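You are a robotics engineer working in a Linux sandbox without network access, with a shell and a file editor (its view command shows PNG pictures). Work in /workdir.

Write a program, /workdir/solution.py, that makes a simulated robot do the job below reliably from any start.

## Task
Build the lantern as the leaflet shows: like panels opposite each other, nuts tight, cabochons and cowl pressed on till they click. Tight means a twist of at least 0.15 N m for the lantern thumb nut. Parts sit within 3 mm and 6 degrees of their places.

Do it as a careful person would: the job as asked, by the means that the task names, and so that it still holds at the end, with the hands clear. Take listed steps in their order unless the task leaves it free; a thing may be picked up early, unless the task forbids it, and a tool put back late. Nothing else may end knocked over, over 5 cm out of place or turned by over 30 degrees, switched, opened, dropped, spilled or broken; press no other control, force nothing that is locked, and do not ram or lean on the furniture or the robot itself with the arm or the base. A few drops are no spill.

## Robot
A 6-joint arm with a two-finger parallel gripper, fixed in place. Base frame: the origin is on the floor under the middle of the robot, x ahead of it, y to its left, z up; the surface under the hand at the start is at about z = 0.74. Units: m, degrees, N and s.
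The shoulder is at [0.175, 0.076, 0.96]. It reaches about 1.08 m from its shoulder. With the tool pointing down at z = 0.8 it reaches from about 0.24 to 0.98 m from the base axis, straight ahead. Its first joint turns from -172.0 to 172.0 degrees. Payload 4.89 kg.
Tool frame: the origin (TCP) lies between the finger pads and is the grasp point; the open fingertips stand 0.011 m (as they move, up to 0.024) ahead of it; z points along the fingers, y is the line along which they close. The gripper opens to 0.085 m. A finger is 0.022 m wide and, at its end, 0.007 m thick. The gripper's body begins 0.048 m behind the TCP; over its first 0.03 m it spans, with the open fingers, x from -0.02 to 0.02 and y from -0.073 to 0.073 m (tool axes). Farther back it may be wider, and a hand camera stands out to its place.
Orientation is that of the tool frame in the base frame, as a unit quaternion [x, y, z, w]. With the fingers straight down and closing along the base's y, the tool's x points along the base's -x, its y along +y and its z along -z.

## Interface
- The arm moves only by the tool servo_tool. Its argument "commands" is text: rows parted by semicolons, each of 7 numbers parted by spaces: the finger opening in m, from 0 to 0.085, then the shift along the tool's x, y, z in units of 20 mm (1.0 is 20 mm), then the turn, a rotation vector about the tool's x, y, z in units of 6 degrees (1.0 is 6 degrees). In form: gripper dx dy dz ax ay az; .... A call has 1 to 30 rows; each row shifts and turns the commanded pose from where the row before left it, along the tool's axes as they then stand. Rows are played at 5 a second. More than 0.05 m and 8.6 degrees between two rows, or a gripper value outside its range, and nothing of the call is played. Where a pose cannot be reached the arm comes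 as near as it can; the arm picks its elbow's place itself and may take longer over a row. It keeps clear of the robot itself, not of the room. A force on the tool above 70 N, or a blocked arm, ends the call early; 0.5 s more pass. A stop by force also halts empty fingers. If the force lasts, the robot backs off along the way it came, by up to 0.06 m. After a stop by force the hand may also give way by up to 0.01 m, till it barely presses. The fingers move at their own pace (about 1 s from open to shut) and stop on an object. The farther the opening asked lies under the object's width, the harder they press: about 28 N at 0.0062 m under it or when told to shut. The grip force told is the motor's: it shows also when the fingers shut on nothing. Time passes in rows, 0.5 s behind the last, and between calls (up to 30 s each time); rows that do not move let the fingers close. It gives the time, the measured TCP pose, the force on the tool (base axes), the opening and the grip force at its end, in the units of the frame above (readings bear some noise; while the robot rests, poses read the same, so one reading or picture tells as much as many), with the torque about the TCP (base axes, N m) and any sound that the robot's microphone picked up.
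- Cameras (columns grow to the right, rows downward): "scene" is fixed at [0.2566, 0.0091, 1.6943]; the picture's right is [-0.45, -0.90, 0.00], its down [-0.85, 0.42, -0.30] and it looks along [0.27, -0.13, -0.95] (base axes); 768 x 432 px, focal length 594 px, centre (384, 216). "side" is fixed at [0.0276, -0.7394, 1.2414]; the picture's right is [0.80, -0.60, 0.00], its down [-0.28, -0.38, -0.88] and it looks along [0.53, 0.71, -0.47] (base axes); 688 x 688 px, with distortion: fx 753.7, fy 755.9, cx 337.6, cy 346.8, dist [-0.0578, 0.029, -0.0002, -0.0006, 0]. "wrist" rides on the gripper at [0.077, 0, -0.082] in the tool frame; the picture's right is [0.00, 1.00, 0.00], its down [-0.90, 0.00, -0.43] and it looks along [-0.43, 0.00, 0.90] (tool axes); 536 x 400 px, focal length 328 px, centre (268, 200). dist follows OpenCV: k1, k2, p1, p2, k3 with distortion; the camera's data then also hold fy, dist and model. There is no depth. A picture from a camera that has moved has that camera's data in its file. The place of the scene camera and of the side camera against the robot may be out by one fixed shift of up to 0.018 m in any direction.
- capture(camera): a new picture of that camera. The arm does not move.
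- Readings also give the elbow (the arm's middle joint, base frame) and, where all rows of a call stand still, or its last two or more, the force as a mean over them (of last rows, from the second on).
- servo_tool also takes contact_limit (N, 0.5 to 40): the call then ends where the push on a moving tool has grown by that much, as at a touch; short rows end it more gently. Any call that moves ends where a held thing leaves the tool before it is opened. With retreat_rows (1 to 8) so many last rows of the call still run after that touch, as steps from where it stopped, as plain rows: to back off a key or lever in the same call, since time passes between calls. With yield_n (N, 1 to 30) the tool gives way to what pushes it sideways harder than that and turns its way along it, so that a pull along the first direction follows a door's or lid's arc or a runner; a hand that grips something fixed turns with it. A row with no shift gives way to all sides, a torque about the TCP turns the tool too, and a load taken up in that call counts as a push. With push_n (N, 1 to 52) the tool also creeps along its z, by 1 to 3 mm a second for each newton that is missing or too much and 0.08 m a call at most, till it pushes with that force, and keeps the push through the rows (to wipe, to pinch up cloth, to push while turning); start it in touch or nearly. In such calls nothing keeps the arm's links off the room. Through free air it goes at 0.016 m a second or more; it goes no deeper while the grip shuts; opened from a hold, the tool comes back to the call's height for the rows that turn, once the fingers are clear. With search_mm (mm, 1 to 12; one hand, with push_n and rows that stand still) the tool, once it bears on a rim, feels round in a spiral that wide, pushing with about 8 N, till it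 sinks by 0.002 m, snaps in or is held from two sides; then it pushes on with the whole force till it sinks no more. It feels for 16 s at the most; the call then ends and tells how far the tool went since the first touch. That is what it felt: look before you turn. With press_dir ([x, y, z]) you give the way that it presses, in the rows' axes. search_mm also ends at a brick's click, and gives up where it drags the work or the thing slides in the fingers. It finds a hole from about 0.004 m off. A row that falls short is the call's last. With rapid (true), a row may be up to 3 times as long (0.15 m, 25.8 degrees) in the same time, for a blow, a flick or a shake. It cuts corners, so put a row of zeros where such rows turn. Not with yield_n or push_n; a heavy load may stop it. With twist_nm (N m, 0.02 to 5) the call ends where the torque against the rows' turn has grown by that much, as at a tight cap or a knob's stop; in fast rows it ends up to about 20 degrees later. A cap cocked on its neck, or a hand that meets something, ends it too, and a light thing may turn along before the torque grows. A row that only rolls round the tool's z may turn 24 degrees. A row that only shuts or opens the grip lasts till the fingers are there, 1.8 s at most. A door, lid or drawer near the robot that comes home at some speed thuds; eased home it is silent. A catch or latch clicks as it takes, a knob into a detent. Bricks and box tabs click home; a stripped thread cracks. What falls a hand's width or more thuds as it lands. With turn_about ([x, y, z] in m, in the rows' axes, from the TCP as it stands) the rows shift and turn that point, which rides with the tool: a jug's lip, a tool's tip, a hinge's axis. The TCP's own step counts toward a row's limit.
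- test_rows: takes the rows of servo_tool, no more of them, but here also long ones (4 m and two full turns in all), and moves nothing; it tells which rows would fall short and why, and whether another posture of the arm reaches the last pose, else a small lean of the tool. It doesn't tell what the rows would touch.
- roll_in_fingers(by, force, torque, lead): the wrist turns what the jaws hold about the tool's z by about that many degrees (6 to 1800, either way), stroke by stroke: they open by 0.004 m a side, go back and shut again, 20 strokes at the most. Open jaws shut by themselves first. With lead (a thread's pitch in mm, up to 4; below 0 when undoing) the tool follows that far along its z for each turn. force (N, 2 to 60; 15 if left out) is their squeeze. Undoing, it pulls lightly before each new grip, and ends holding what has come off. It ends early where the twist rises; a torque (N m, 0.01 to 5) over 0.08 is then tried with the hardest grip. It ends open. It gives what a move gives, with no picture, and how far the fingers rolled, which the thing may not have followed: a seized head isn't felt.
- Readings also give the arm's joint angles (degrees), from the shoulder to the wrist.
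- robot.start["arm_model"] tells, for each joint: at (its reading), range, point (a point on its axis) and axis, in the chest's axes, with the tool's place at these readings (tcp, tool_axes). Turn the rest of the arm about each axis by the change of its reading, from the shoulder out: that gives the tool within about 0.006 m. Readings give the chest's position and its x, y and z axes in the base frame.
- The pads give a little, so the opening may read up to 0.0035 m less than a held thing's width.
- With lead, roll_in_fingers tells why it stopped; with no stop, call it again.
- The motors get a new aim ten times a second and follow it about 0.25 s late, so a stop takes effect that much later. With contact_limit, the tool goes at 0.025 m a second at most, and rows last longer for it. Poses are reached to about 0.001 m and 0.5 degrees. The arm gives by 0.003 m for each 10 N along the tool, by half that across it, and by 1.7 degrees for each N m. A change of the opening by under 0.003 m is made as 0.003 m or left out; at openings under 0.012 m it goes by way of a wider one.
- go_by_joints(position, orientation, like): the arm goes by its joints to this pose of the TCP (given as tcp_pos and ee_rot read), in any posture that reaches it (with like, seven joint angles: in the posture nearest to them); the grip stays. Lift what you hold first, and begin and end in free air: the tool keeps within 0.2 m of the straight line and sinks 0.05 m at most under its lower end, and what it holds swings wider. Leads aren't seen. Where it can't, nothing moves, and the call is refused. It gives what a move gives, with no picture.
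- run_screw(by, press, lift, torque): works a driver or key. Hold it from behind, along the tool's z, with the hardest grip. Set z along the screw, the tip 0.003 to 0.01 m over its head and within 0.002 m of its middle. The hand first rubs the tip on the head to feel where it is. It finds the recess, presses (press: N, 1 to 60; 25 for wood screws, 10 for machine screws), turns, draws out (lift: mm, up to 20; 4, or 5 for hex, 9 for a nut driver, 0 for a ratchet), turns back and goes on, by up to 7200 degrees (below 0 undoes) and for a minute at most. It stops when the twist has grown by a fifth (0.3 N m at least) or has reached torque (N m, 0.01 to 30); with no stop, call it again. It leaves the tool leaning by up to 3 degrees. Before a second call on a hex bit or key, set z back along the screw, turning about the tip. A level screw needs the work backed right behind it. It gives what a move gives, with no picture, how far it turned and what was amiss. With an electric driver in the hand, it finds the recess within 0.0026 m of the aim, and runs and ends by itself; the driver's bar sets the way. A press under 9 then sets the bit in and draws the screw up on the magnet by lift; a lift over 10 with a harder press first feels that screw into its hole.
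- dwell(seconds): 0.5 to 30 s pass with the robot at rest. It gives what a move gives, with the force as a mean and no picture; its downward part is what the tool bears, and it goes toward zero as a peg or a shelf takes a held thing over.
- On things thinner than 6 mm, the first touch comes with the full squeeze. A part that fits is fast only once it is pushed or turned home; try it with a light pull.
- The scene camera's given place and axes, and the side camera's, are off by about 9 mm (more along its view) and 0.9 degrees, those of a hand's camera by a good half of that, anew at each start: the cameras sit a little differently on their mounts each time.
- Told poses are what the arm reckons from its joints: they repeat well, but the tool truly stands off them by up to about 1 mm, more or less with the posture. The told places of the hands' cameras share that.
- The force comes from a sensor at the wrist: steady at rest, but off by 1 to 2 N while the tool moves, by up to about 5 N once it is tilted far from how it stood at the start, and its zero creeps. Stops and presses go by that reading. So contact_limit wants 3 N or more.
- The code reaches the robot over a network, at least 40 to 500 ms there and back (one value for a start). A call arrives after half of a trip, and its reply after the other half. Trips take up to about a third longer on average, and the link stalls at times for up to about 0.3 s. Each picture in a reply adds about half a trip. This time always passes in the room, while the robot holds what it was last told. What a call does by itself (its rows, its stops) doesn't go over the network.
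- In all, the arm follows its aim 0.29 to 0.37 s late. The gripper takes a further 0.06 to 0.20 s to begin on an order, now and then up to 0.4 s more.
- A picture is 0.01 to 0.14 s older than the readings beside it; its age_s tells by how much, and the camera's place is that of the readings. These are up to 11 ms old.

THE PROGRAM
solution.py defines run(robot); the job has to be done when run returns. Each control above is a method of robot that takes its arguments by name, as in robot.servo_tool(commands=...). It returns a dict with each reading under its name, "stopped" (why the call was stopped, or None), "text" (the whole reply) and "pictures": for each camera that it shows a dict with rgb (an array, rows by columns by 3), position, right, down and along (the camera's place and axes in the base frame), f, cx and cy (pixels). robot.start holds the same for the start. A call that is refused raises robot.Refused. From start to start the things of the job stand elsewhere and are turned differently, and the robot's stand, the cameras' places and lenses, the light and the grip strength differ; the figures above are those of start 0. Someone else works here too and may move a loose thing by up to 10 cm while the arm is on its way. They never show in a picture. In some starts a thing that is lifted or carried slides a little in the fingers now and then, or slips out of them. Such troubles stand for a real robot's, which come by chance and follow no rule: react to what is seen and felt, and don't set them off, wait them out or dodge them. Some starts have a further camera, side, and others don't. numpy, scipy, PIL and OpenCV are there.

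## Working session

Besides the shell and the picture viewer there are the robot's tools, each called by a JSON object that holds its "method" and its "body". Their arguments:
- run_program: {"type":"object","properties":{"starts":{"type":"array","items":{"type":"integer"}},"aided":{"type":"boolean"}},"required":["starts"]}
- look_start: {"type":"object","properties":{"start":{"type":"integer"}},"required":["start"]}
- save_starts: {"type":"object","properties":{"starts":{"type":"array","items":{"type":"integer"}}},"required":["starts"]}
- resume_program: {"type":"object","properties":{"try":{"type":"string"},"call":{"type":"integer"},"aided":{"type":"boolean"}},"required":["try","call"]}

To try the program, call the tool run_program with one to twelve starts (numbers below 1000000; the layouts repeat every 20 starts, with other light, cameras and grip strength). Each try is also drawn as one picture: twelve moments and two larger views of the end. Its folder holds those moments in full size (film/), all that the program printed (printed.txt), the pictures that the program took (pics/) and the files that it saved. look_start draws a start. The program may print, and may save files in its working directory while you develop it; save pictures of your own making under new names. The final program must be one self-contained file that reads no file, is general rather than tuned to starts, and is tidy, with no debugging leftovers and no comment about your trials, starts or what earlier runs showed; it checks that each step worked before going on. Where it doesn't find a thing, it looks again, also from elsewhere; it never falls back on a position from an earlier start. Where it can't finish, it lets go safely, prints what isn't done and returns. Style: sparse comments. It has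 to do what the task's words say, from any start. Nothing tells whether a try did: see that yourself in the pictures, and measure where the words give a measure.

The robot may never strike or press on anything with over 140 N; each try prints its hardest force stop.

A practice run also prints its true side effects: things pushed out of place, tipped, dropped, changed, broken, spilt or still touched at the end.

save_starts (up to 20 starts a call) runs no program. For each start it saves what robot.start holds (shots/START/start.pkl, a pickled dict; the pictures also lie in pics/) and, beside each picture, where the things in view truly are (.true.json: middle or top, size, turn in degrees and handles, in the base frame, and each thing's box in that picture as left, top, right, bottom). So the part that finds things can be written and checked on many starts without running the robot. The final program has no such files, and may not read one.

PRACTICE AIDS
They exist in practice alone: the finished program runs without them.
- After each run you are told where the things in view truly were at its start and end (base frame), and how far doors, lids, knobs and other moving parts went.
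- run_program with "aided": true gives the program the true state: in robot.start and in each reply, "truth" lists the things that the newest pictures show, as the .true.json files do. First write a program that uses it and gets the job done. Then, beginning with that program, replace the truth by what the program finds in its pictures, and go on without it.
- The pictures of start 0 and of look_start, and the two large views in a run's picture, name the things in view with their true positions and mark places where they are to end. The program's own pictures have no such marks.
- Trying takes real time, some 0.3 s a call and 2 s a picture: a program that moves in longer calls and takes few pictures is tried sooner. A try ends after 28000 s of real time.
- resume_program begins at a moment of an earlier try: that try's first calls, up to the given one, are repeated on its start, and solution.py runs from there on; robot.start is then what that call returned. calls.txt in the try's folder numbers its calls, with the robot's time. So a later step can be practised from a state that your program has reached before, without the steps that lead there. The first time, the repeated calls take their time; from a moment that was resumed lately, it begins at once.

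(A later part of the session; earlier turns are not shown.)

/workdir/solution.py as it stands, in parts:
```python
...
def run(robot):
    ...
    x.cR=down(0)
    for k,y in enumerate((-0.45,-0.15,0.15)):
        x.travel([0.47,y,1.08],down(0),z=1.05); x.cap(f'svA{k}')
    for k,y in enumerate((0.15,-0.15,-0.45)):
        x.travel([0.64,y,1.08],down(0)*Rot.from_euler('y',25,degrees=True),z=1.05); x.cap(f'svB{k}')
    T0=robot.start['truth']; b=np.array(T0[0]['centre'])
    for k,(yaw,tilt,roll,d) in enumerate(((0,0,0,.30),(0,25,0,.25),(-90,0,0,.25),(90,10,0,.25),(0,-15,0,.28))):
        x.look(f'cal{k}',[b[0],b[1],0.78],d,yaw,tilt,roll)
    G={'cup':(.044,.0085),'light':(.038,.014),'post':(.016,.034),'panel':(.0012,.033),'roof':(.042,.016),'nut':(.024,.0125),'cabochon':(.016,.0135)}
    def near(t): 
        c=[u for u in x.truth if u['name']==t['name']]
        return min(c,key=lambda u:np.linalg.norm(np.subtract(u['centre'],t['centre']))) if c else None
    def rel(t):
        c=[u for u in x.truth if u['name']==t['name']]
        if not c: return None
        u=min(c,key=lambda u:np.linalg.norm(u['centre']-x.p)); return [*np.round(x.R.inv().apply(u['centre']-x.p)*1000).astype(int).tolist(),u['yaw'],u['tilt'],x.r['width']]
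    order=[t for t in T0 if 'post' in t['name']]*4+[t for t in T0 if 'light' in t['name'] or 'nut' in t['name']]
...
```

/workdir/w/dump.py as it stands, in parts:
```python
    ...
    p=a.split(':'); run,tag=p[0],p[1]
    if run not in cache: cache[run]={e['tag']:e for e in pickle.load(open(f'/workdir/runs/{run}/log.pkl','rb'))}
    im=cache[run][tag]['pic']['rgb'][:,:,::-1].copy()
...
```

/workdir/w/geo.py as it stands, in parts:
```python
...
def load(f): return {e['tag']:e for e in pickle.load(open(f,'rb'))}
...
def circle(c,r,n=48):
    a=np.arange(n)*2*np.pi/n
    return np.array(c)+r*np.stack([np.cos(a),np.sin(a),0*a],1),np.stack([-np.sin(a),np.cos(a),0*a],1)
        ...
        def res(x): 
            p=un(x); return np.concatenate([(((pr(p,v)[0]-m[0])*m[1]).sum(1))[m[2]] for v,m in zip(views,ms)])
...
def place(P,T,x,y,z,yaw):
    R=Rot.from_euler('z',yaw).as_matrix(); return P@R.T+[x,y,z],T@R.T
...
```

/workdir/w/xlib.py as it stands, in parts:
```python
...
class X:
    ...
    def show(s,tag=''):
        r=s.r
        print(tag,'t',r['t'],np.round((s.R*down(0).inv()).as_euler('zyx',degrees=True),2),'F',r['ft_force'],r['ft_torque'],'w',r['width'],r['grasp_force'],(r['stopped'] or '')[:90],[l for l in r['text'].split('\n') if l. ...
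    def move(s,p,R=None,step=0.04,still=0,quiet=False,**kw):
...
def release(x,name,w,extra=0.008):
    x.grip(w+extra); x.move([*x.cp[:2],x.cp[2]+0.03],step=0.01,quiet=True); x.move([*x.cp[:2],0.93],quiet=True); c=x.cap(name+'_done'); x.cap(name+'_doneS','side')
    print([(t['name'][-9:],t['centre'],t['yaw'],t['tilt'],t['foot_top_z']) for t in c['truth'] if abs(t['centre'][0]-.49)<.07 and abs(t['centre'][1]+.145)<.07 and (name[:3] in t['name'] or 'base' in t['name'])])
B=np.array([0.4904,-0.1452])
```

View /workdir/w/a.png

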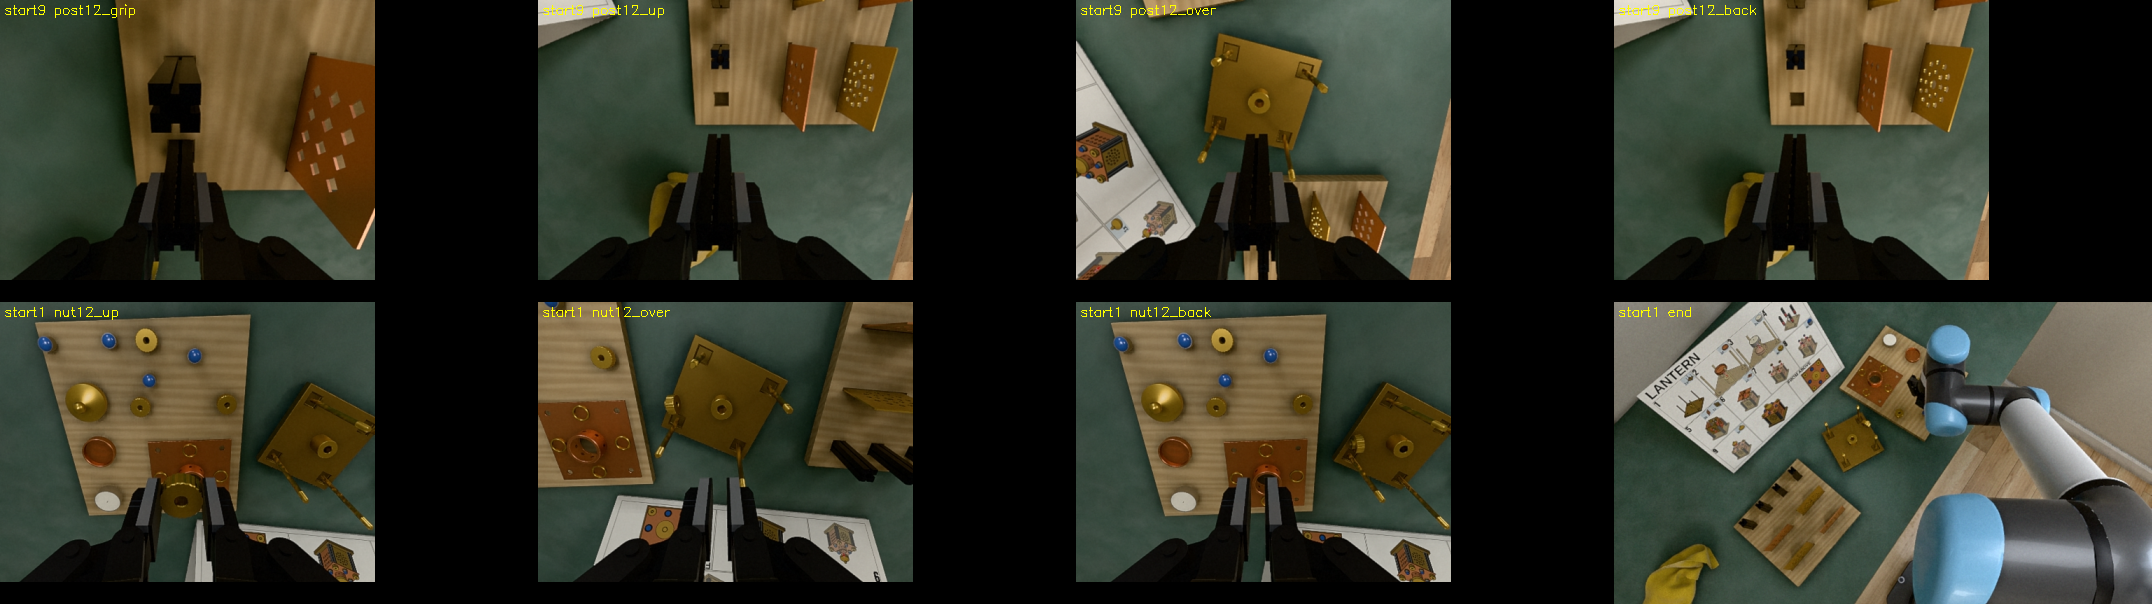

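```bash
mkdir -p /workdir/w/src; cd /workdir/w; cat > src/a_shapes.py <<'E'
"""Builds the lantern kit, guided by the wrist camera and the wrist force.

Lengths are in mm, angles in degrees and forces in N, except at the robot's interface.
"""
import cv2
import numpy as np
from scipy.optimize import least_squares
from scipy.spatial import ConvexHull
from scipy.spatial.transform import Rotation

UP = np.array([0.0, 0.0, 1.0])
CORNERS = np.array([(1, 1), (-1, 1), (-1, -1), (1, -1)], float)
SIDES = np.array([(1, 0), (0, 1), (-1, 0), (0, -1)], float)


def turn(axis, angle):
    return Rotation.from_euler(axis, angle, degrees=True).as_matrix()


def twist(vector):
    return Rotation.from_rotvec(vector, degrees=True).as_matrix()


def heading(rot):
    return np.degrees(np.arctan2(rot[1, 0], rot[0, 0]))


def wrap(angle, period=360):
    return (angle + period / 2) % period - period / 2


def norm(v):
    return np.linalg.norm(v, axis=-1)


# ---------------------------------------------------------------- shapes

def edge(a, b, left, right):
    """Rows of point, tangent and the normals of the two faces that meet there."""
    n = max(1, round(norm(b - a) / 2))
    points = a + (b - a) * (np.arange(n)[:, None] + 0.5) / n
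    return np.hstack([points, np.tile([*(b - a) / norm(b - a), *left, *right], (n, 1))])


def ring(radius, z, at=(0, 0), n=32):
    a = (np.arange(n) + 0.5) * 2 * np.pi / n
    return np.column_stack([at[0] + radius * np.cos(a), at[1] + radius * np.sin(a), np.full(n, z)])


def mark(loop, facing=UP):
    """The outline of a hole or a pocket in a face."""
    return np.vstack([edge(a, b, facing, facing) for a, b in zip(loop, np.roll(loop, 1, 0))])


class Solid:
    """A convex solid."""

    def __init__(self, corners):
        self.corners = np.array(corners, float)
        hull = ConvexHull(self.corners)
        normals = hull.equations[:, :3]
        self.planes = np.unique(hull.equations.round(5), axis=0)
        self.edges = np.vstack([
            edge(*self.corners[np.delete(hull.simplices[i], k)], normals[i], normals[j])
            for i, row in enumerate(hull.neighbors) for k, j in enumerate(row)
            if j > i and normals[i] @ normals[j] < 0.9999])
        self.middle = self.corners.mean(0)
        self.reach = norm(self.corners - self.middle).max()

    def distance(self, points):
        return (points @ self.planes[:, :3].T + self.planes[:, 3]).max(1)

    def hides(self, points, eye, grow):
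        ray = eye - points
        hidden = norm(np.cross(ray, self.middle - points)) < (self.reach + grow) * norm(ray)
        height = points[hidden] @ self.planes[:, :3].T + self.planes[:, 3] - grow
        slope = ray[hidden] @ self.planes[:, :3].T + 1e-9
        t = -height / slope
        hidden[hidden] = np.where(slope < 0, t, 0).max(1).clip(0) < np.where(slope > 0, t, 1).min(1)
        return hidden


def block(x, y, z):
    return Solid([(a, b, c) for a in x for b in y for c in z])


def box(half_x, half_y, z0, z1):
    return block((-half_x, half_x), (-half_y, half_y), (z0, z1))


def lathe(*profile, at=(0, 0), n=32):
    return Solid(np.vstack([ring(r, z, at, n) for r, z in profile]))


class Shape:
    def __init__(self, colour, solids, marks=()):
        self.colour = colour
        self.solids = solids
        self.edges = np.vstack([s.edges for s in solids] + list(marks))
        self.corners = np.vstack([s.corners for s in solids])
        self.height = self.corners[:, 2].max()
        self.middle = (self.corners.min(0) + self.corners.max(0)) / 2
        self.reach = norm(self.corners - self.middle).max()
        main = solids[0]
        picks = main.edges[np.linspace(0, len(main.edges) - 1, 60).astype(int), :3]
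        self.inside = main.middle + (picks - main.middle) * np.resize([0.8, 0.55, 0.7], 60)[:, None]


PITCH = 45
RING_PITCH = 44
SHAPES = {
    'base': Shape('brass', [box(62, 62, -13, 0), lathe((13, 0), (13, 22.5))]
                  + [lathe((2.9, 0), (2.9, 99.5), at=c * PITCH, n=12) for c in CORNERS],
                  [mark(ring(5, 22.5, n=16))] + [mark(ring(13.3, 0, c * PITCH, 4)) for c in CORNERS]),
    'cup': Shape('copper', [lathe((21.5, 10), (21.5, 20)), lathe((4.8, 0), (4.8, 10), n=12)]),
    'light': Shape('white', [lathe((18.6, 0), (18.6, 16))]),
    'post': Shape('black', [box(8, 8, 0, 88)]),
    'panel': Shape('metal', [box(39.5, 0.6, 0, 83)]),
    'roof': Shape('copper', [box(58, 58, 0, 2), lathe((20.4, 2), (20.4, 23))],
                  [mark(ring(17, 23))] + [mark(ring(3.6, 2, c * PITCH, 12)) for c in CORNERS]),
    'nut': Shape('brass', [lathe((11.7, 6), (11.7, 14)), lathe((6, 0), (6, 6), n=20)],
                 [mark(ring(3.2, 14, n=12)), mark(ring(3.2, 0, n=12), -UP)]),
    'cabochon': Shape('blue', [lathe((7, 11), (6, 13), (3.8, 14.4), (0.5, 15), n=24), lathe((7.8, 0), (7.8, 11), n=24)]),
    'cowl': Shape('brass', [lathe((23.5, 10), (23.5, 13), (4, 24)), lathe((16.8, 0), (16.8, 10)),
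                            lathe((3, 24), (6, 28), (6, 31), (3, 35), n=16)]),
}


class Thing:
    """A shape at a pose."""

    def __init__(self, kind, pos, rot=None, shape=None):
        self.kind = kind
        self.shape = shape or SHAPES[kind]
        self.pos = np.array(pos, float)
        self.rot = np.eye(3) if rot is None else rot

    def at(self, pos, rot=None):
        return Thing(self.kind, pos, self.rot if rot is None else rot, self.shape)

    def carried_by(self, pos, rot):
        return self.at(pos + rot @ self.pos, rot @ self.rot)

    def seen_from(self, pos, rot):
        return self.at((self.pos - pos) @ rot, rot.T @ self.rot)

    def world(self, points):
        return points @ self.rot.T + self.pos

    def local(self, points):
        return (points - self.pos) @ self.rot

    @property
    def middle(self):
        return self.world(self.shape.middle)

    @property
    def tilt(self):
        return np.degrees(np.arccos(np.clip(self.rot[2, 2], -1, 1)))

    @property
    def bottom(self):
        return self.world(self.shape.corners)[:, 2].min()

    @property
    def top(self):
        return self.world(self.shape.corners)[:, 2].max()

    def hides(self, points, eye, grow):
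        points, eye = self.local(points), self.local(eye)
        return np.any([s.hides(points, eye, grow) for s in self.shape.solids], axis=0)

    def distance(self, points):
        return np.min([s.distance(self.local(points)) for s in self.shape.solids], axis=0)

    def outline(self, eye):
        """Points and tangents of the edges that show from eye."""
        e = self.shape.edges
        sight = self.local(eye) - e[:, :3]
        left, right = (sight * e[:, 6:9]).sum(1) > 0, (sight * e[:, 9:]).sum(1) > 0
        bend = (e[:, 6:9] * e[:, 9:]).sum(1)
        e = e[(left != right) | (left & ((bend < 0.6) | (bend > 0.99995)))]
        points, tangents = self.world(e[:, :3]), e[:, 3:6] @ self.rot.T
        shown = ~self.hides(points, eye, -0.2)
        return points[shown], tangents[shown]


E
cat > col.py <<'E'
import pickle,glob,numpy as np,cv2,sys
exec(open('src/a_shapes.py').read())
import geo
out={}
for r in sorted(glob.glob('/workdir/runs/00[89]_*')):
    L=pickle.load(open(r+'/log.pkl','rb')); res={}
    for e in L:
        if not e['tag'].startswith(('sv','cal')): continue
        im=cv2.GaussianBlur(e['pic']['rgb'].astype('f4'),(0,0),.8)
        res.setdefault('all',[]).append(im[::6,::6].reshape(-1,3))
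    a=np.vstack(res['all'])+6; out[r[-9:]]=a
ims=[]
for k,a in out.items():
    x=np.log(a[:,0]/a[:,1]);y=np.log(a[:,2]/a[:,1]); m=a.max(1)>45
    H=np.zeros((300,300,3));N=np.zeros((300,300))
    i=np.clip((y[m]+2.2)*90,0,299).astype(int);j=np.clip((x[m]+1.5)*100,0,299).astype(int)
    np.add.at(H,(i,j),a[m]);np.add.at(N,(i,j),1)
    im=(H/np.maximum(N,1)[...,None]*1.4).clip(0,255).astype('u1')[:,:,::-1].copy(); im[N==0]=255
    for v in np.arange(-2,1.1,.5): cv2.line(im,(0,int((v+2.2)*90)),(300,int((v+2.2)*90)),(200,200,200) if v else (0,0,0)); 
    for v in np.arange(-1,1.1,.5): cv2.line(im,(int((v+1.5)*100),0),(int((v+1.5)*100),300),(200,200,200) if v else (0,0,0))
    cv2.putText(im,k,(3,12),0,.4,(0,0,0)); ims.append(im)
    g=(x<-.1)&(y>-.4)&(y<.1)&m; print(k,np.median(a[g],0).round(),np.median(x[g]).round(2),np.median(y[g]).round(2))
cv2.imwrite('a.png',np.vstack([np.hstack(ims[k:k+4]) for k in range(0,16,4)]))
E
python col.py
```

```text
08_start1 [64. 79. 69.] -0.22 -0.14
08_start2 [59. 76. 65.] -0.24 -0.15
08_start3 [71. 91. 80.] -0.25 -0.13
08_start4 [63. 81. 66.] -0.24 -0.19
08_start5 [55. 71. 61.] -0.26 -0.15
08_start6 [64. 82. 71.] -0.25 -0.15
9_start10 [66. 82. 67.] -0.23 -0.19
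9_start11 [62. 77. 63.] -0.22 -0.2
9_start12 [51. 67. 55.] -0.28 -0.19
9_start13 [63. 75. 64.] -0.18 -0.17
9_start15 [57. 74. 63.] -0.26 -0.16
9_start19 [63. 78. 65.] -0.21 -0.18
9_start21 [60. 75. 64.] -0.22 -0.15
09_start7 [58. 74. 66.] -0.25 -0.11
09_start8 [60. 77. 67.] -0.26 -0.14
09_start9 [76. 92. 78.] -0.2 -0.16
```

View /workdir/w/a.png

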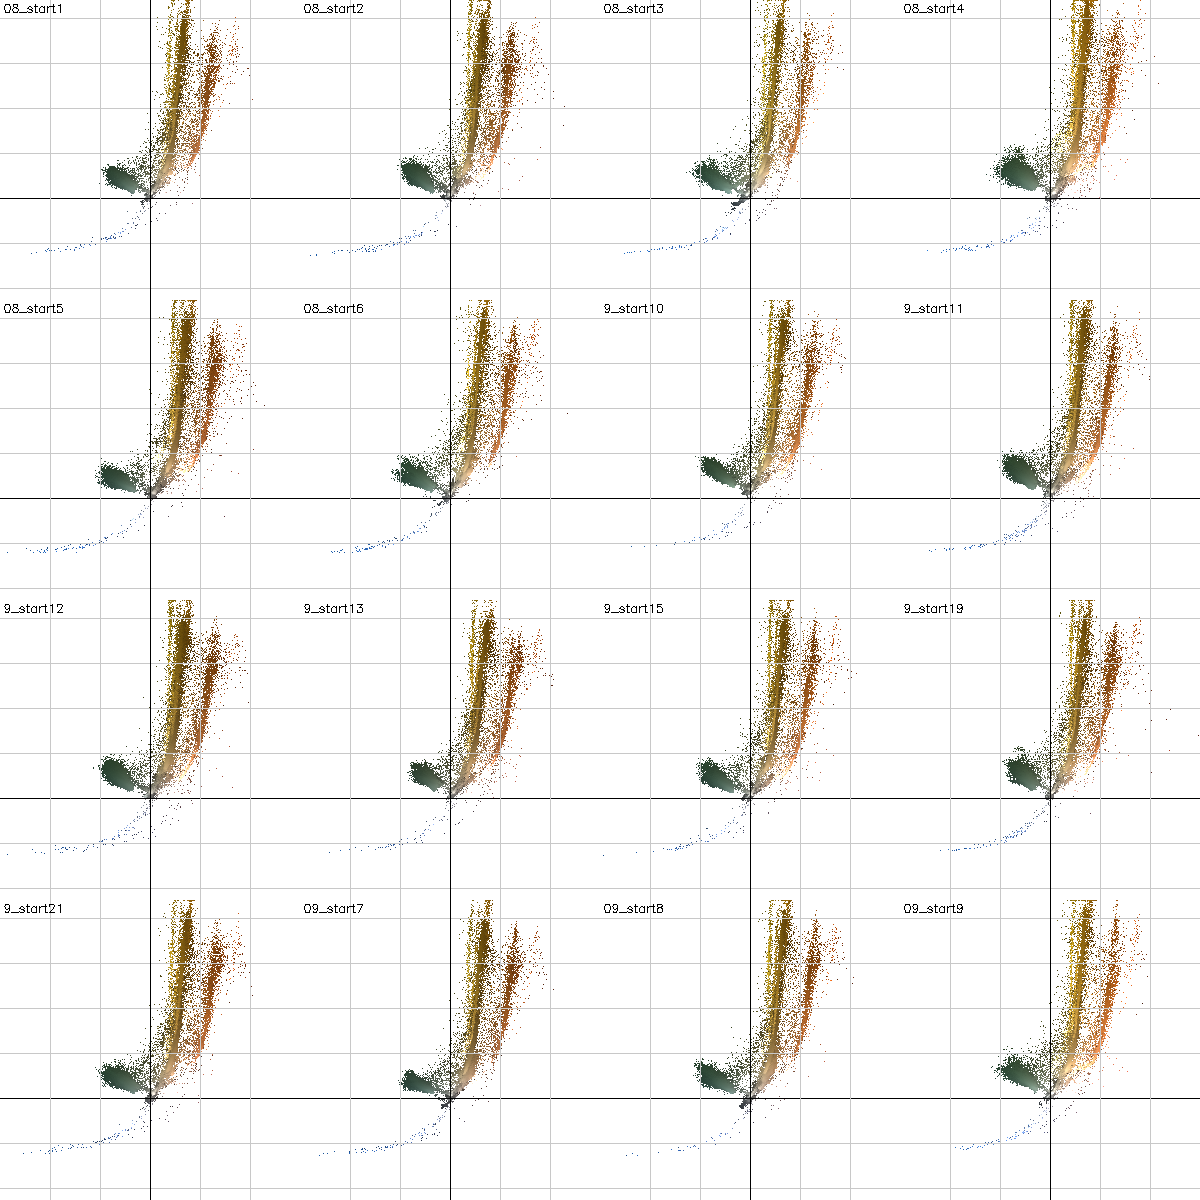

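```bash
cd /workdir/w; cat > src/b_vision.py <<'E'
# ---------------------------------------------------------------- the hand

CAMERA_AT = np.array([77.0, 0.0, -82.0])
CAMERA_ALONG = np.array([-0.43, 0.0, 0.903])
DOWN = np.diag([-1.0, 1.0, -1.0])


def tip_reach(opening):
    """How far the fingertips stand ahead of the TCP; they swing on a parallelogram."""
    return np.sqrt(57.5 ** 2 - (opening / 2 - 5.5) ** 2) - 33


def fingers(inner, outer, tip):
    solids = []
    for s in (1, -1):
        solids.append(block((-11, 11), (s * inner / 2, s * (outer / 2 + 7.5)), (tip - 45, tip)))
        solids.append(Solid([(x, s * y, tip - back) for x in (-13.5, 13.5) for y, back in (
            (outer / 2 + 4, 17), (outer / 2 + 8, 17), (outer / 2 + 16, 36), (outer / 2 + 4, 70), (outer / 2 + 16, 70))]))
        solids.append(Solid([(x, s * y, z) for x in (-20, 20) for y, z in (
            (outer / 2 + 6, tip - 42), (outer / 2 + 28, tip - 38), (73, -48), (73, -80), (10, -80), (10, -48))]))
    return solids


# ---------------------------------------------------------------- pictures

def colour_classes(rgb):
    r, g, b = np.moveaxis(cv2.GaussianBlur(rgb, (0, 0), 0.7) + 6, 2, 0)
    red, blue, light = np.log(r / g), np.log(b / g), np.maximum(np.maximum(r, g), b)
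    black = light < 42
    copper = ~black & ((red > 0.34 - 0.11 * blue) | ((r > 235) & (red > 0.12) & (red > -0.8 * blue)))
    brass = ~black & ~copper & (red > 0.05) & ((blue < -1.25) | (g - b > 66))
    brass |= ~copper & (r > 238) & (blue < -0.08)
    white = (light > 75) & (red > -0.09) & (red < 0.16) & (abs(blue) < 0.2)
    classes = dict(black=black, copper=copper, brass=brass, metal=brass | copper, white=white & ~brass,
                   blue=(blue > 0.2) & (red < -0.1) & (b > 28), green=~black & (red < -0.08) & (blue < 0.05),
                   wood=~black & ~copper & ~brass & (red > 0.08) & (blue < -0.2))
    return {name: mask.astype(np.uint8) for name, mask in classes.items()}


def sample(image, uv, how=cv2.INTER_LINEAR):
    uv = np.asarray(uv, np.float32)
    if not uv.size:
        return np.zeros(uv.shape[:-1] + image.shape[2:], image.dtype)
    flat = uv.reshape(-1, uv.shape[-2], 2)
    return cv2.remap(image, flat, None, how).reshape(uv.shape[:-1] + image.shape[2:])


class View:
    """A wrist picture. mount corrects the camera's told place (mm) and axes (degrees)."""

    def __init__(self, picture, mount, hand):
        self.mount, self.hand = mount, hand
        self.told_eye = 1000 * np.array(picture['position'])
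        self.told_axes = Rotation.from_matrix(np.array([picture[k] for k in ('right', 'down', 'along')]).T).as_matrix()
        self.focal = picture['f']
        self.centre = np.array([picture['cx'], picture['cy']]) - 0.5
        rgb = np.asarray(picture['rgb'], np.float32)
        self.size = np.array(rgb.shape[1::-1])
        self.colours = colour_classes(rgb)
        self.tone = 16 * np.sqrt(cv2.GaussianBlur(rgb, (0, 0), 0.6) + 12)
        gx, gy = (cv2.Sobel(self.tone, -1, *order, scale=1 / 8) for order in ((1, 0), (0, 1)))
        xx, yy, xy = (cv2.GaussianBlur(p.sum(2), (0, 0), 0.6) for p in (gx * gx, gy * gy, gx * gy))
        self.grain = np.dstack([xx - yy, 2 * xy]) / (xx + yy + 30)[..., None]

    def camera(self, mount=None):
        mount = self.mount if mount is None else mount
        return self.told_eye + self.told_axes @ mount[:3], self.told_axes @ twist(mount[3:])

    def project(self, points, mount=None):
        eye, axes = self.camera(mount)
        q = (points - eye) @ axes
        return self.centre + self.focal * q[..., :2] / q[..., 2:].clip(1)

    def shows(self, points, others=()):
        uv, eye = self.project(points), self.camera()[0]
        shown = ((uv > 3) & (uv < self.size - 4)).all(1)
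        for other in (self.hand, *others):
            ray = eye - points[shown]
            if (norm(np.cross(ray, other.middle - points[shown])) < other.shape.reach * norm(ray)).any():
                shown[shown] = ~other.hides(points[shown], eye, 0.4)
        return shown

    def edges_of(self, thing, others=()):
        """The thing's visible edge points, with their pixels and their normals in the picture."""
        points, tangents = thing.outline(self.camera()[0])
        uv = self.project(points)
        keep = np.unique((uv // 2.5) @ [1, 4096], return_index=True)[1]
        keep = keep[self.shows(points[keep], others)]
        points, uv = points[keep], uv[keep]
        along = self.project(points + 0.1 * tangents[keep]) - uv
        return points, uv, along[:, ::-1] * [1, -1] / (norm(along)[:, None] + 1e-9)

    def agreement(self, uv, normals):
        """How well the picture's edges at uv run across the normals, from -1 to 1."""
        nx, ny = normals.T
        return (sample(self.grain, uv) * np.column_stack([nx * nx - ny * ny, 2 * nx * ny])).sum(-1)

    def nearest_edges(self, uv, normals, reach):
        steps = np.arange(-reach - 1, reach + 1.01, 0.25)
        line = uv[:, None] + steps[:, None] * normals[:, None]
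        along = normals[:, None, ::-1] * [1, -1]
        profile = sum(sample(self.tone, line + k * along, cv2.INTER_CUBIC) for k in (-1, 0, 1)) / 3
        rise, steps = norm(profile[:, 6:] - profile[:, :-6]), steps[4:-4]
        peak = (rise[:, 1:-1] >= rise[:, :-2]) & (rise[:, 1:-1] > rise[:, 2:])
        merit = peak * rise[:, 1:-1] * np.exp(-0.5 * (steps / reach) ** 2)
        best = merit.argmax(1)
        return uv + steps[best, None] * normals, merit.max(1) > 5


# ---------------------------------------------------------------- fitting

def refine(thing, views, others, slack, reaches=(2.5, 1.5, 1.2), mount=None):
    """Lays the thing's edges on the pictures' edges.

    slack is how far the pose may be out: shifts along and turns about the base frame's axes, 0 for fixed.
    If the cameras' mount is given, it is fitted too, in place.
    """
    slack = np.concatenate([slack, np.zeros(6) if mount is None else [8, 8, 8, 1, 1, 1]])
    free, x = slack > 0, np.zeros(12)
    first_mount = views[0].mount.copy()

    def posed(x):
        rot = twist(x[3:6])
        return thing.at(thing.middle + x[:3] + rot @ (thing.pos - thing.middle), rot @ thing.rot)

    def misses(values):
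        y = np.zeros(12)
        y[free] = values
        now = posed(y)
        return np.concatenate([((view.project(now.world(points), first_mount + y[6:]) - found) * normals).sum(1)
                               for view, points, found, normals in matches])

    for reach in reaches:
        now, matches = posed(x), []
        for view in views:
            points, uv, normals = view.edges_of(now, others)
            if len(points):
                found, good = view.nearest_edges(uv, normals, reach)
                matches.append((view, now.local(points[good]), found[good], normals[good]))
        if sum(len(m[1]) for m in matches) < 12:
            break
        values = x[free]
        slopes = np.column_stack([misses(values + 0.01 * e) for e in np.eye(len(values))])
        miss = misses(values)
        slopes, step = (slopes - miss[:, None]) / 0.01, np.zeros(len(values))
        for _ in range(6):
            weighted = slopes.T / (1 + ((miss + slopes @ step) / (0.3 * reach)) ** 2)
            step = -np.linalg.solve(weighted @ slopes + np.diag(2 / slack[free] ** 2),
                                    weighted @ miss + 2 * values / slack[free] ** 2)
        x[free] = values + step
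        if mount is not None:
            mount[:] = first_mount + x[6:]
    return posed(x)


def scan(thing, views, others, shifts):
    """Scores the thing at each of the shifts: its edges' agreement, its share of the right colour, the points used."""
    edges, colour, count, inside_count = np.zeros(len(shifts)), np.zeros(len(shifts)), 0, 0
    for view in views:
        points, _, normals = view.edges_of(thing, others)
        stride = 1 + len(points) * len(shifts) // 150000
        if len(points):
            edges += stride * view.agreement(view.project(points[::stride] + shifts[:, None]), normals[::stride]).sum(1)
            count += len(points)
        inside = thing.world(thing.shape.inside)
        inside = inside[view.shows(inside, others)]
        if len(inside):
            colour += sample(view.colours[thing.shape.colour], view.project(inside + shifts[:, None]),
                             cv2.INTER_NEAREST).sum(1)
            inside_count += len(inside)
    return edges / (count + 10), colour / (inside_count + 1), count


def merit(edges, colour):
    return edges * np.minimum(1, 0.2 + 1.1 * colour)


def score(thing, views, others):
    edges, colour, _ = scan(thing, views, others, np.zeros((1, 3)))
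    return merit(edges, colour)[0]


def grid(reach, step):
    a = np.arange(-round(reach / step), round(reach / step) + 1) * step
    shifts = np.stack(np.meshgrid(a, a, [0.0]), -1).reshape(-1, 3)
    return shifts[norm(shifts) <= reach + 1e-6]


def best_of(guesses, views, others, shifts, keep=1):
    """The best few of the guesses, each at its best shift."""
    ranked = []
    for guess in guesses:
        merits = merit(*scan(guess, views, others, shifts)[:2])
        ranked.append((merits.max(), guess.at(guess.pos + shifts[merits.argmax()])))
    return [thing for _, thing in sorted(ranked, key=lambda r: -r[0])[:keep]]


E
cat > dev.py <<'E'
import pickle,glob,time,sys,functools
import numpy as np
np.set_printoptions(precision=2,suppress=True,linewidth=200)
for f in sorted(glob.glob('/workdir/w/src/[a-c]_*.py')): exec(compile(open(f).read(),f,'exec'))
def load(r): return {e['tag']:e for e in pickle.load(open(f'/workdir/runs/{r}/log.pkl','rb'))}
RUNS=[r.split('/')[-1] for r in sorted(glob.glob('/workdir/runs/00[89]_*'))]
def mkview(e,mount):
    w=e['w']*1000; hand=Thing('hand',1000*np.array(e['p']),Rotation.from_quat(e['q']).as_matrix(),Shape('black',fingers(w,w,tip_reach(w))))
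    v=View(e['pic'],mount,hand); v.rgb=e['pic']['rgb']; v.tag=e['tag']; v.truth=e.get('truth'); return v
def draw(v,things,s=3,crop=None,others=(),hand=False,gamma=.7):
    im=cv2.resize(v.rgb[:,:,::-1],None,fx=s,fy=s,interpolation=cv2.INTER_CUBIC); im=(255*(im/255.)**gamma).astype('u1')
    for t in things:
        P,uv,n=v.edges_of(t,[o for o in others if o is not t])
        if not len(P): continue
        a=v.agreement(uv,n)
        for p,q in zip(uv,a): cv2.circle(im,tuple(((p+.5)*s-.5).round().astype(int)),1 if s>2 else 0,(0,255,0) if q>.3 else (0,0,255),-1)
    if hand:
        for p in v.project(v.hand.outline(v.camera()[0])[0]): cv2.circle(im,tuple(((p+.5)*s-.5).round().astype(int)),1,(255,255,0),-1)
    if crop is not None:
        if isinstance(crop,tuple) and len(crop)==2:
            c=v.project(crop[0]).round().astype(int); h=crop[1]; im=cv2.copyMakeBorder(im,*[600*s]*4,0); c=c.clip(-300,800)+600; im=im[(c[1]-h)*s:(c[1]+h)*s,(c[0]-h)*s:(c[0]+h)*s]
        else: im=im[crop[1]*s:crop[3]*s,crop[0]*s:crop[2]*s]
    im=im.copy(); cv2.putText(im,v.tag,(3,12),0,.4,(0,255,255)); return im
def mont(ims,c,fn='/workdir/w/a.png'):
    h=max(i.shape[0] for i in ims);w=max(i.shape[1] for i in ims)
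    ims=[cv2.copyMakeBorder(i,0,h-i.shape[0],0,w-i.shape[1],0) for i in ims]
    while len(ims)%c: ims.append(np.zeros_like(ims[0]))
    cv2.imwrite(fn,np.vstack([np.hstack(ims[k:k+c]) for k in range(0,len(ims),c)]))
def classim(v):
    im=np.full(v.rgb.shape,128,'u1')
    for k,c in dict(green=(0,90,0),wood=(120,170,210),black=(0,0,0),copper=(0,60,255),brass=(0,255,255),white=(255,255,255),blue=(255,0,0)).items(): im[v.colours[k]>0]=c
    return im
KIND={'lantern base':'base','candle cup':'cup','tea light':'light','grooved post':'post','lantern roof':'roof','lantern thumb nut':'nut','resin cabochon':'cabochon'}
def true_things(truth):
    out=[]
    for t in truth:
        k=KIND.get(t['name'],'panel'); z=1000*t['foot_top_z'][0]+(13.3 if k=='base' else 0)
        th=Thing(k,[*1000*np.array(t['centre'][:2]),z],turn('z',t['yaw']+(90 if k=='panel' else 0))); th.true=t; out.append(th)
    return out
E
python - <<'E'
exec(open('/workdir/w/dev.py').read())
ims=[]
for r,tags in (('008_start2',['svA0','svB1','nut12_hover']),('009_start9',['svA1','cal1','nut17_hover']),('008_start4',['svA2','cup0_hover','panel6_hover'])):
    L=load(r)
    for t in tags:
        t0=time.time(); v=mkview(L[t],np.zeros(6)); ims.append(classim(v))
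print(time.time()-t0); print(L['svA0']['truth'][7])
mont(ims,3)
E
```

```text
0.027603864669799805
{'name': 'copper lantern panel', 'centre': [0.425, 0.102, 0.785], 'size': [0.079, 0.001, 0.083], 'yaw': -91.0, 'tilt': 2, 'foot_top_z': [0.744, 0.827]}
```

View /workdir/w/a.png

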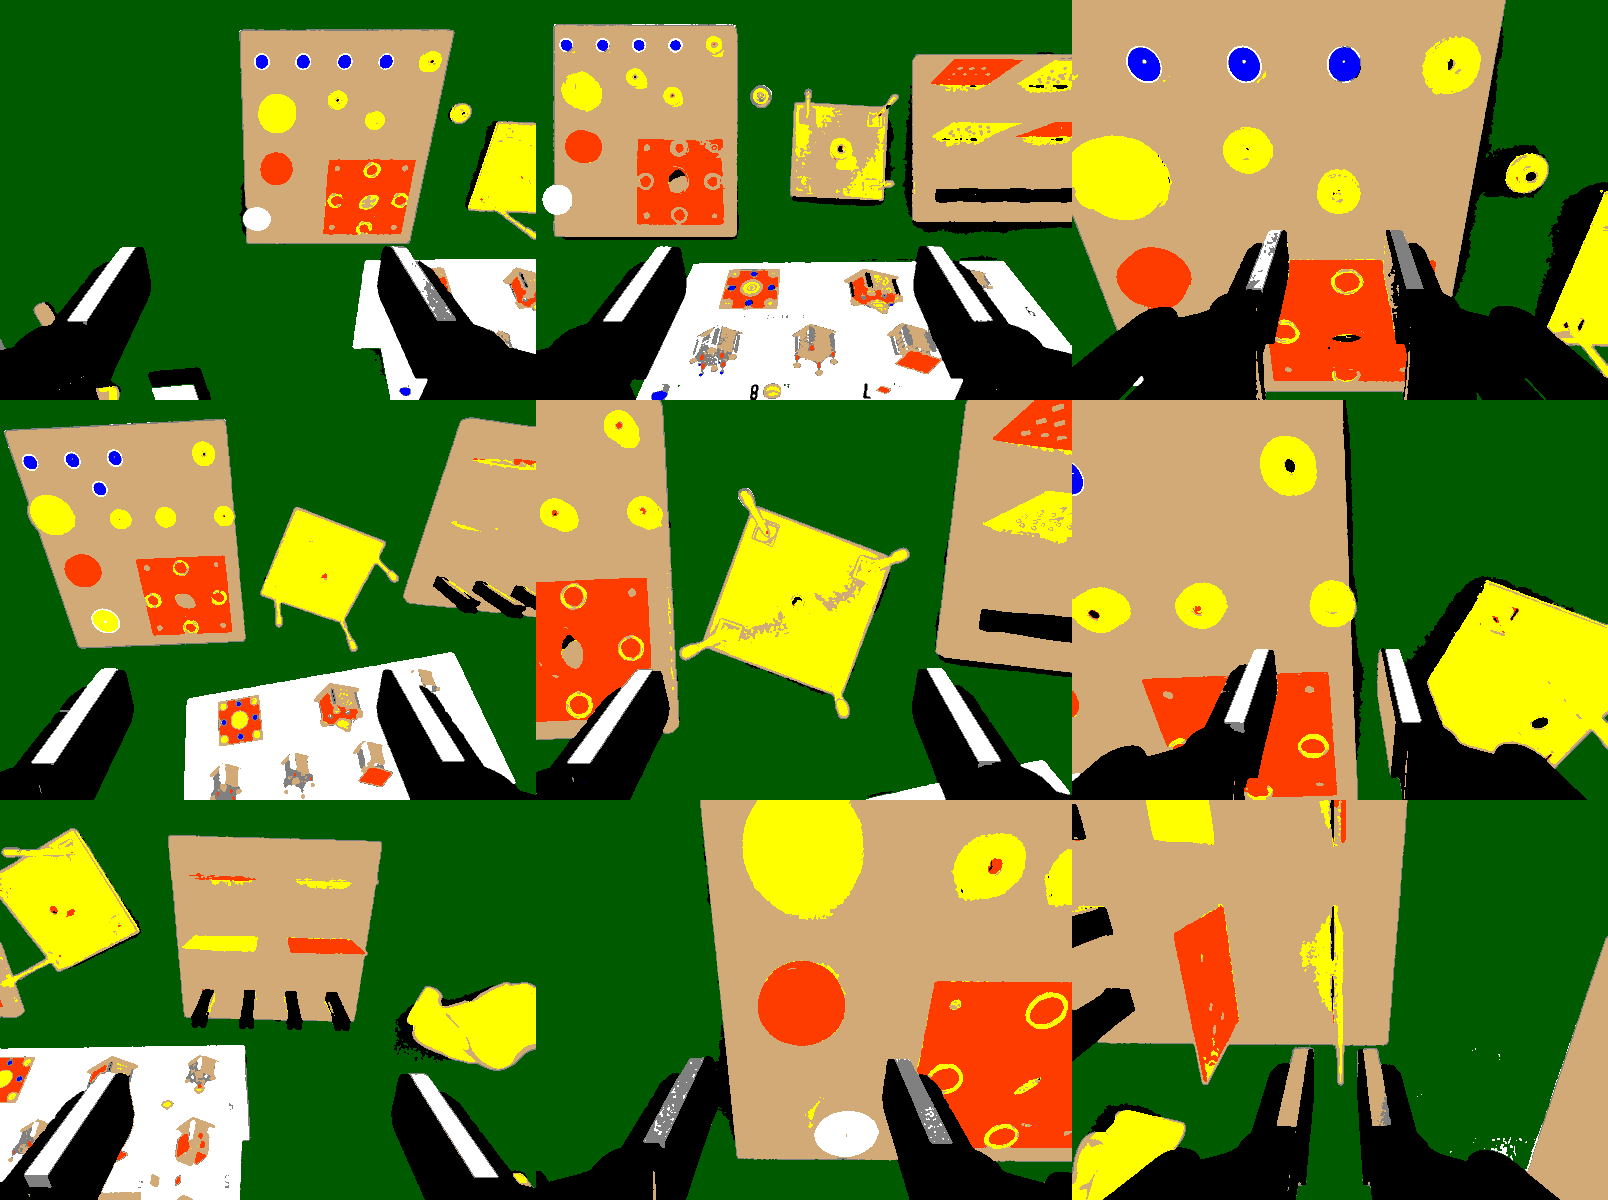

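```bash
cd /workdir/w; python - <<'E'
import re
s=open('src/b_vision.py').read()
a=s.index("    black = light < 42"); b=s.index("    return {name: mask")
s=s[:a]+'''    dark = light < 42
    copper = ~dark & ((red > 0.34 - 0.11 * blue) | ((r > 235) & (red > 0.12) & (red > -0.8 * blue)))
    brass = ~dark & ~copper & (((red > 0.05) & ((blue < -1.25) | (g - b > 62))) | ((r > 238) & (blue < -0.12)))
    green = (red < -0.1) & (blue < 0.05) & (light > 20)
    classes = dict(copper=copper, brass=brass, metal=brass | copper, green=green, black=dark & ~green,
                   white=(light > 70) & (red > -0.09) & (red < 0.16) & (abs(blue) < 0.22),
                   blue=(blue > 0.2) & (red < -0.1) & (b > 28),
                   wood=~dark & ~copper & ~brass & (red > 0.08) & (blue < -0.2))
'''+s[b:]
open('src/b_vision.py','w').write(s)
E
cat > t1.py <<'E'
exec(open('/workdir/w/dev.py').read())
L=load('003_start0'); print(list(L)); mount=np.zeros(6)
V={k:mkview(e,mount) for k,e in L.items() if 'position' in e['pic'] and e['pic']['rgb'].shape[1]==536 and 'w' in e}
vs=[V[f'base{i}'] for i in range(4)]
b=Thing('base',[491,-146,753.3])
t0=time.time()
b=refine(b,vs,[],[5,5,1,0,0,3],(12,8,6,4,2.5,1.5,1.2,1.2),mount); print(b.pos,heading(b.rot),mount,score(b,vs,[]),time.time()-t0)
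pickle.dump(mount,open('mount0.pkl','wb'))
ims=[draw(vs[1],[b],4,(b.middle,100)),draw(V['nut1'],[],2,None,hand=True)]
for name,tags,p in [('cup',('cup0','cup1','cowl1','nut1'),(492,-438,744)),('light',('cup0','cup1','roof0','roof1'),(554,-412,754)),('nut',('nut0','nut1','cowl0','cowl1'),(428,-318,754)),('cabochon',('nut0','nut1','cowl0','cowl1'),(362,-362,754)),('cowl',('cowl0','cowl1','cup1','nut1'),(420,-438,754)),('roof',('roof0','roof1','cup0','nut1'),(538,-312,754))]:
    vs=[V[t] for t in tags]; t0=time.time(); t=refine(Thing(name,p),vs,[],[3,3,3,0,0,3],(4,2.5,1.5,1.2)); print(name,t.pos,score(t,vs,[]),time.time()-t0)
    if name=='cowl': c=t
mont(ims,2)
mont([draw(V[k],[c],5,(c.middle,55)) for k in ('cowl0','cowl1','cup1')],3,'b.png')
E
python t1.py
```

```text
['leafA', 'leafB', 'base0', 'base1', 'base2', 'base3', 'post0', 'post1', 'roof0', 'roof1', 'cup0', 'cup1', 'cowl0', 'cowl1', 'nut0', 'nut1']
[ 490.32 -145.09  752.91] 0.238407689537425 [-1.99 -2.15 -5.65  0.11 -0.28 -0.23] 0.7033502503784629 0.3067309856414795
cup [ 492.19 -437.73  743.91] 0.7287351409806387 0.031081438064575195
light [ 553.75 -411.57  753.27] 0.7179025740313126 0.02950882911682129
nut [ 427.5  -317.73  753.34] 0.6147897338314665 0.025684118270874023
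cabochon [ 361.79 -361.9   754.54] 0.7446549885745841 0.025128602981567383
cowl [ 419.98 -437.27  755.39] 0.442271152932843 0.03965950012207031
roof [ 537.46 -311.72  754.08] 0.7499676454266084 0.05856037139892578
```

View /workdir/w/b.png

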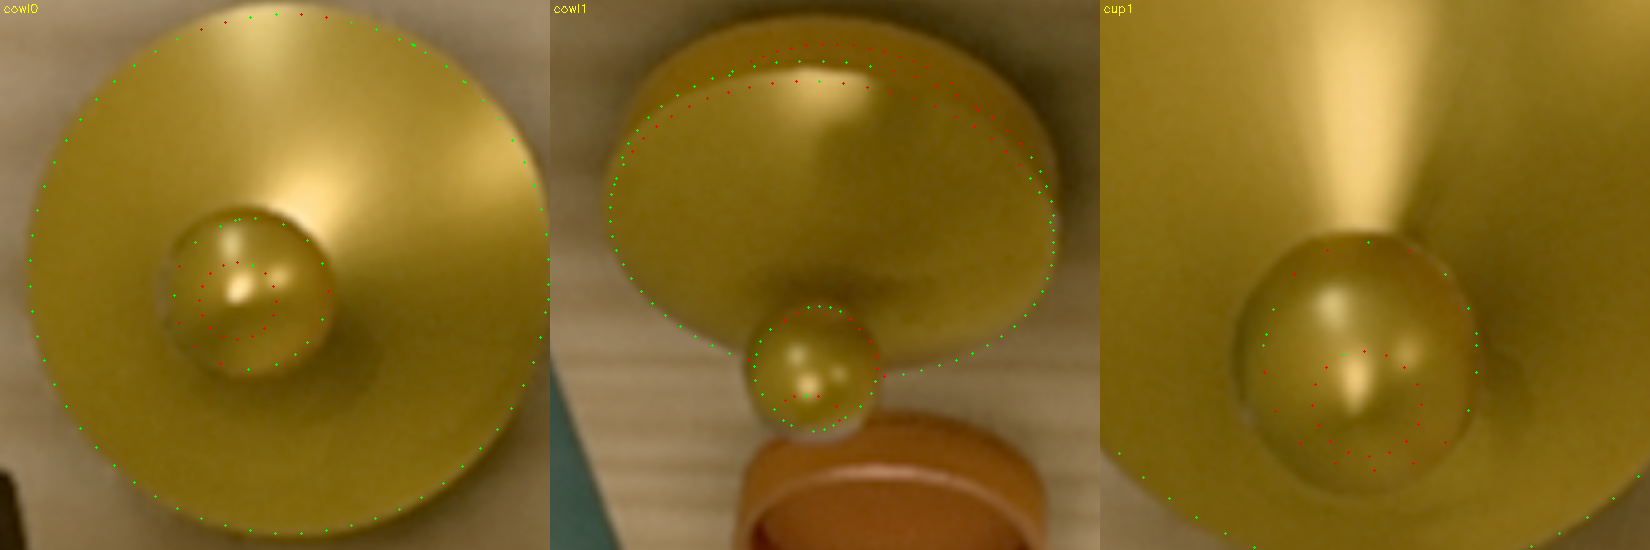

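```bash
cd /workdir/w; cat > t2.py <<'E'
exec(open('/workdir/w/dev.py').read())
from scipy.optimize import minimize
L=load('003_start0'); mount=np.zeros(6)
V={k:mkview(e,mount) for k,e in L.items()}
b=Thing('base',[491,-146,753.3]); vs=[V[f'base{i}'] for i in range(4)]
for rr in ((12,8,6,4,2.5),(1.5,1.2,1.2),(1.2,1.2,1.2),(1.2,)*4):
    b=refine(b,vs,[],[5,5,1,0,0,3],rr,mount); print(b.pos,heading(b.rot),mount)
def cost(t,vs):
    tot=[]
    for v in vs:
        P,uv,n=v.edges_of(t)
        if len(P):
            f,g=v.nearest_edges(uv,n,2); d=norm(f-uv); tot.append(np.where(g,np.exp(-.5*(d/.7)**2),0))
    return -np.concatenate(tot).mean()
def ball(r,z): return lathe(*[(r*np.cos(a),z+r*np.sin(a)) for a in np.radians(np.arange(-80,81,20))],n=20)
def fit(name,tags,pos,mk,p0):
    vs=[V[t] for t in tags]
    f=lambda x: cost(Thing(name,[x[0],x[1],pos[2]],None,mk(*x[2:])),vs)
    x0=np.array([*pos[:2],*p0],float); r=minimize(f,x0,method='Powell',options=dict(xtol=.05,ftol=.002,maxfev=700),bounds=[(a-1.5,a+1.5) for a in x0]); print(name,r.x,r.fun,f(x0))
    t=Thing(name,[*r.x[:2],pos[2]],None,mk(*r.x[2:])); return [draw(v,[t],4,(t.middle,50)) for v in vs[:4]]
ims=fit('cowl',('cowl0','cowl1','cup1','nut1'),(420,-437.3,754),lambda r,h,rb,zb:Shape('brass',[lathe((r,0),(r,h)),lathe((r,h),(3,h+12)),ball(rb,zb)]),[24,12.5,6.8,32])
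ims+=fit('nut',('nut0','nut1','cowl0','cowl1'),(427.5,-317.7,754),lambda r,z0,z1,rh:Shape('brass',[lathe((r,z0),(r,z1))],[mark(ring(rh,z1,n=12))]),[11.7,6,14,3.2])
ims+=fit('cabochon',('nut0','nut1','cowl0','cowl1'),(361.8,-361.9,754),lambda r,h,rd,hd:Shape('blue',[lathe(*[(rd*np.cos(a),h+hd*np.sin(a)) for a in np.radians([0,25,45,65,85])],n=24),lathe((r,0),(r,h))]),[7.8,11,7,4])
ims+=fit('cup',('cup0','cup1','cowl1','nut1'),(492.2,-437.7,744),lambda r,h,ri:Shape('copper',[lathe((r,10),(r,h))],[mark(ring(ri,h))]),[21.8,20,20])
mont(ims,4)
E
python t2.py
```

```text
[ 490.35 -145.15  752.93] 0.10956468435569909 [-1.85 -2.49 -5.82  0.03 -0.33 -0.11]
[ 490.32 -145.09  752.88] 0.25325360353979387 [-2.01 -2.21 -5.64  0.1  -0.28 -0.24]
[ 490.32 -145.08  752.88] 0.28810879914441967 [-2.05 -2.21 -5.63  0.1  -0.27 -0.28]
[ 490.32 -145.08  752.89] 0.28640134996428135 [-2.06 -2.19 -5.64  0.1  -0.26 -0.28]
cowl [ 420.04 -437.64   24.16   13.31    7.04   31.62] -0.6237208671498554 -0.4862670668106379
nut [ 427.15 -317.71   12.03    4.94   13.96    3.34] -0.7024990803260374 -0.5278553944572436
cabochon [ 361.43 -361.78    7.45   11.65    7.11    3.58] -0.591632932768888 -0.5125248416317542
cup [ 491.81 -437.74   21.93   18.95   20.26] -0.7130467392927214 -0.5563022884952262
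```

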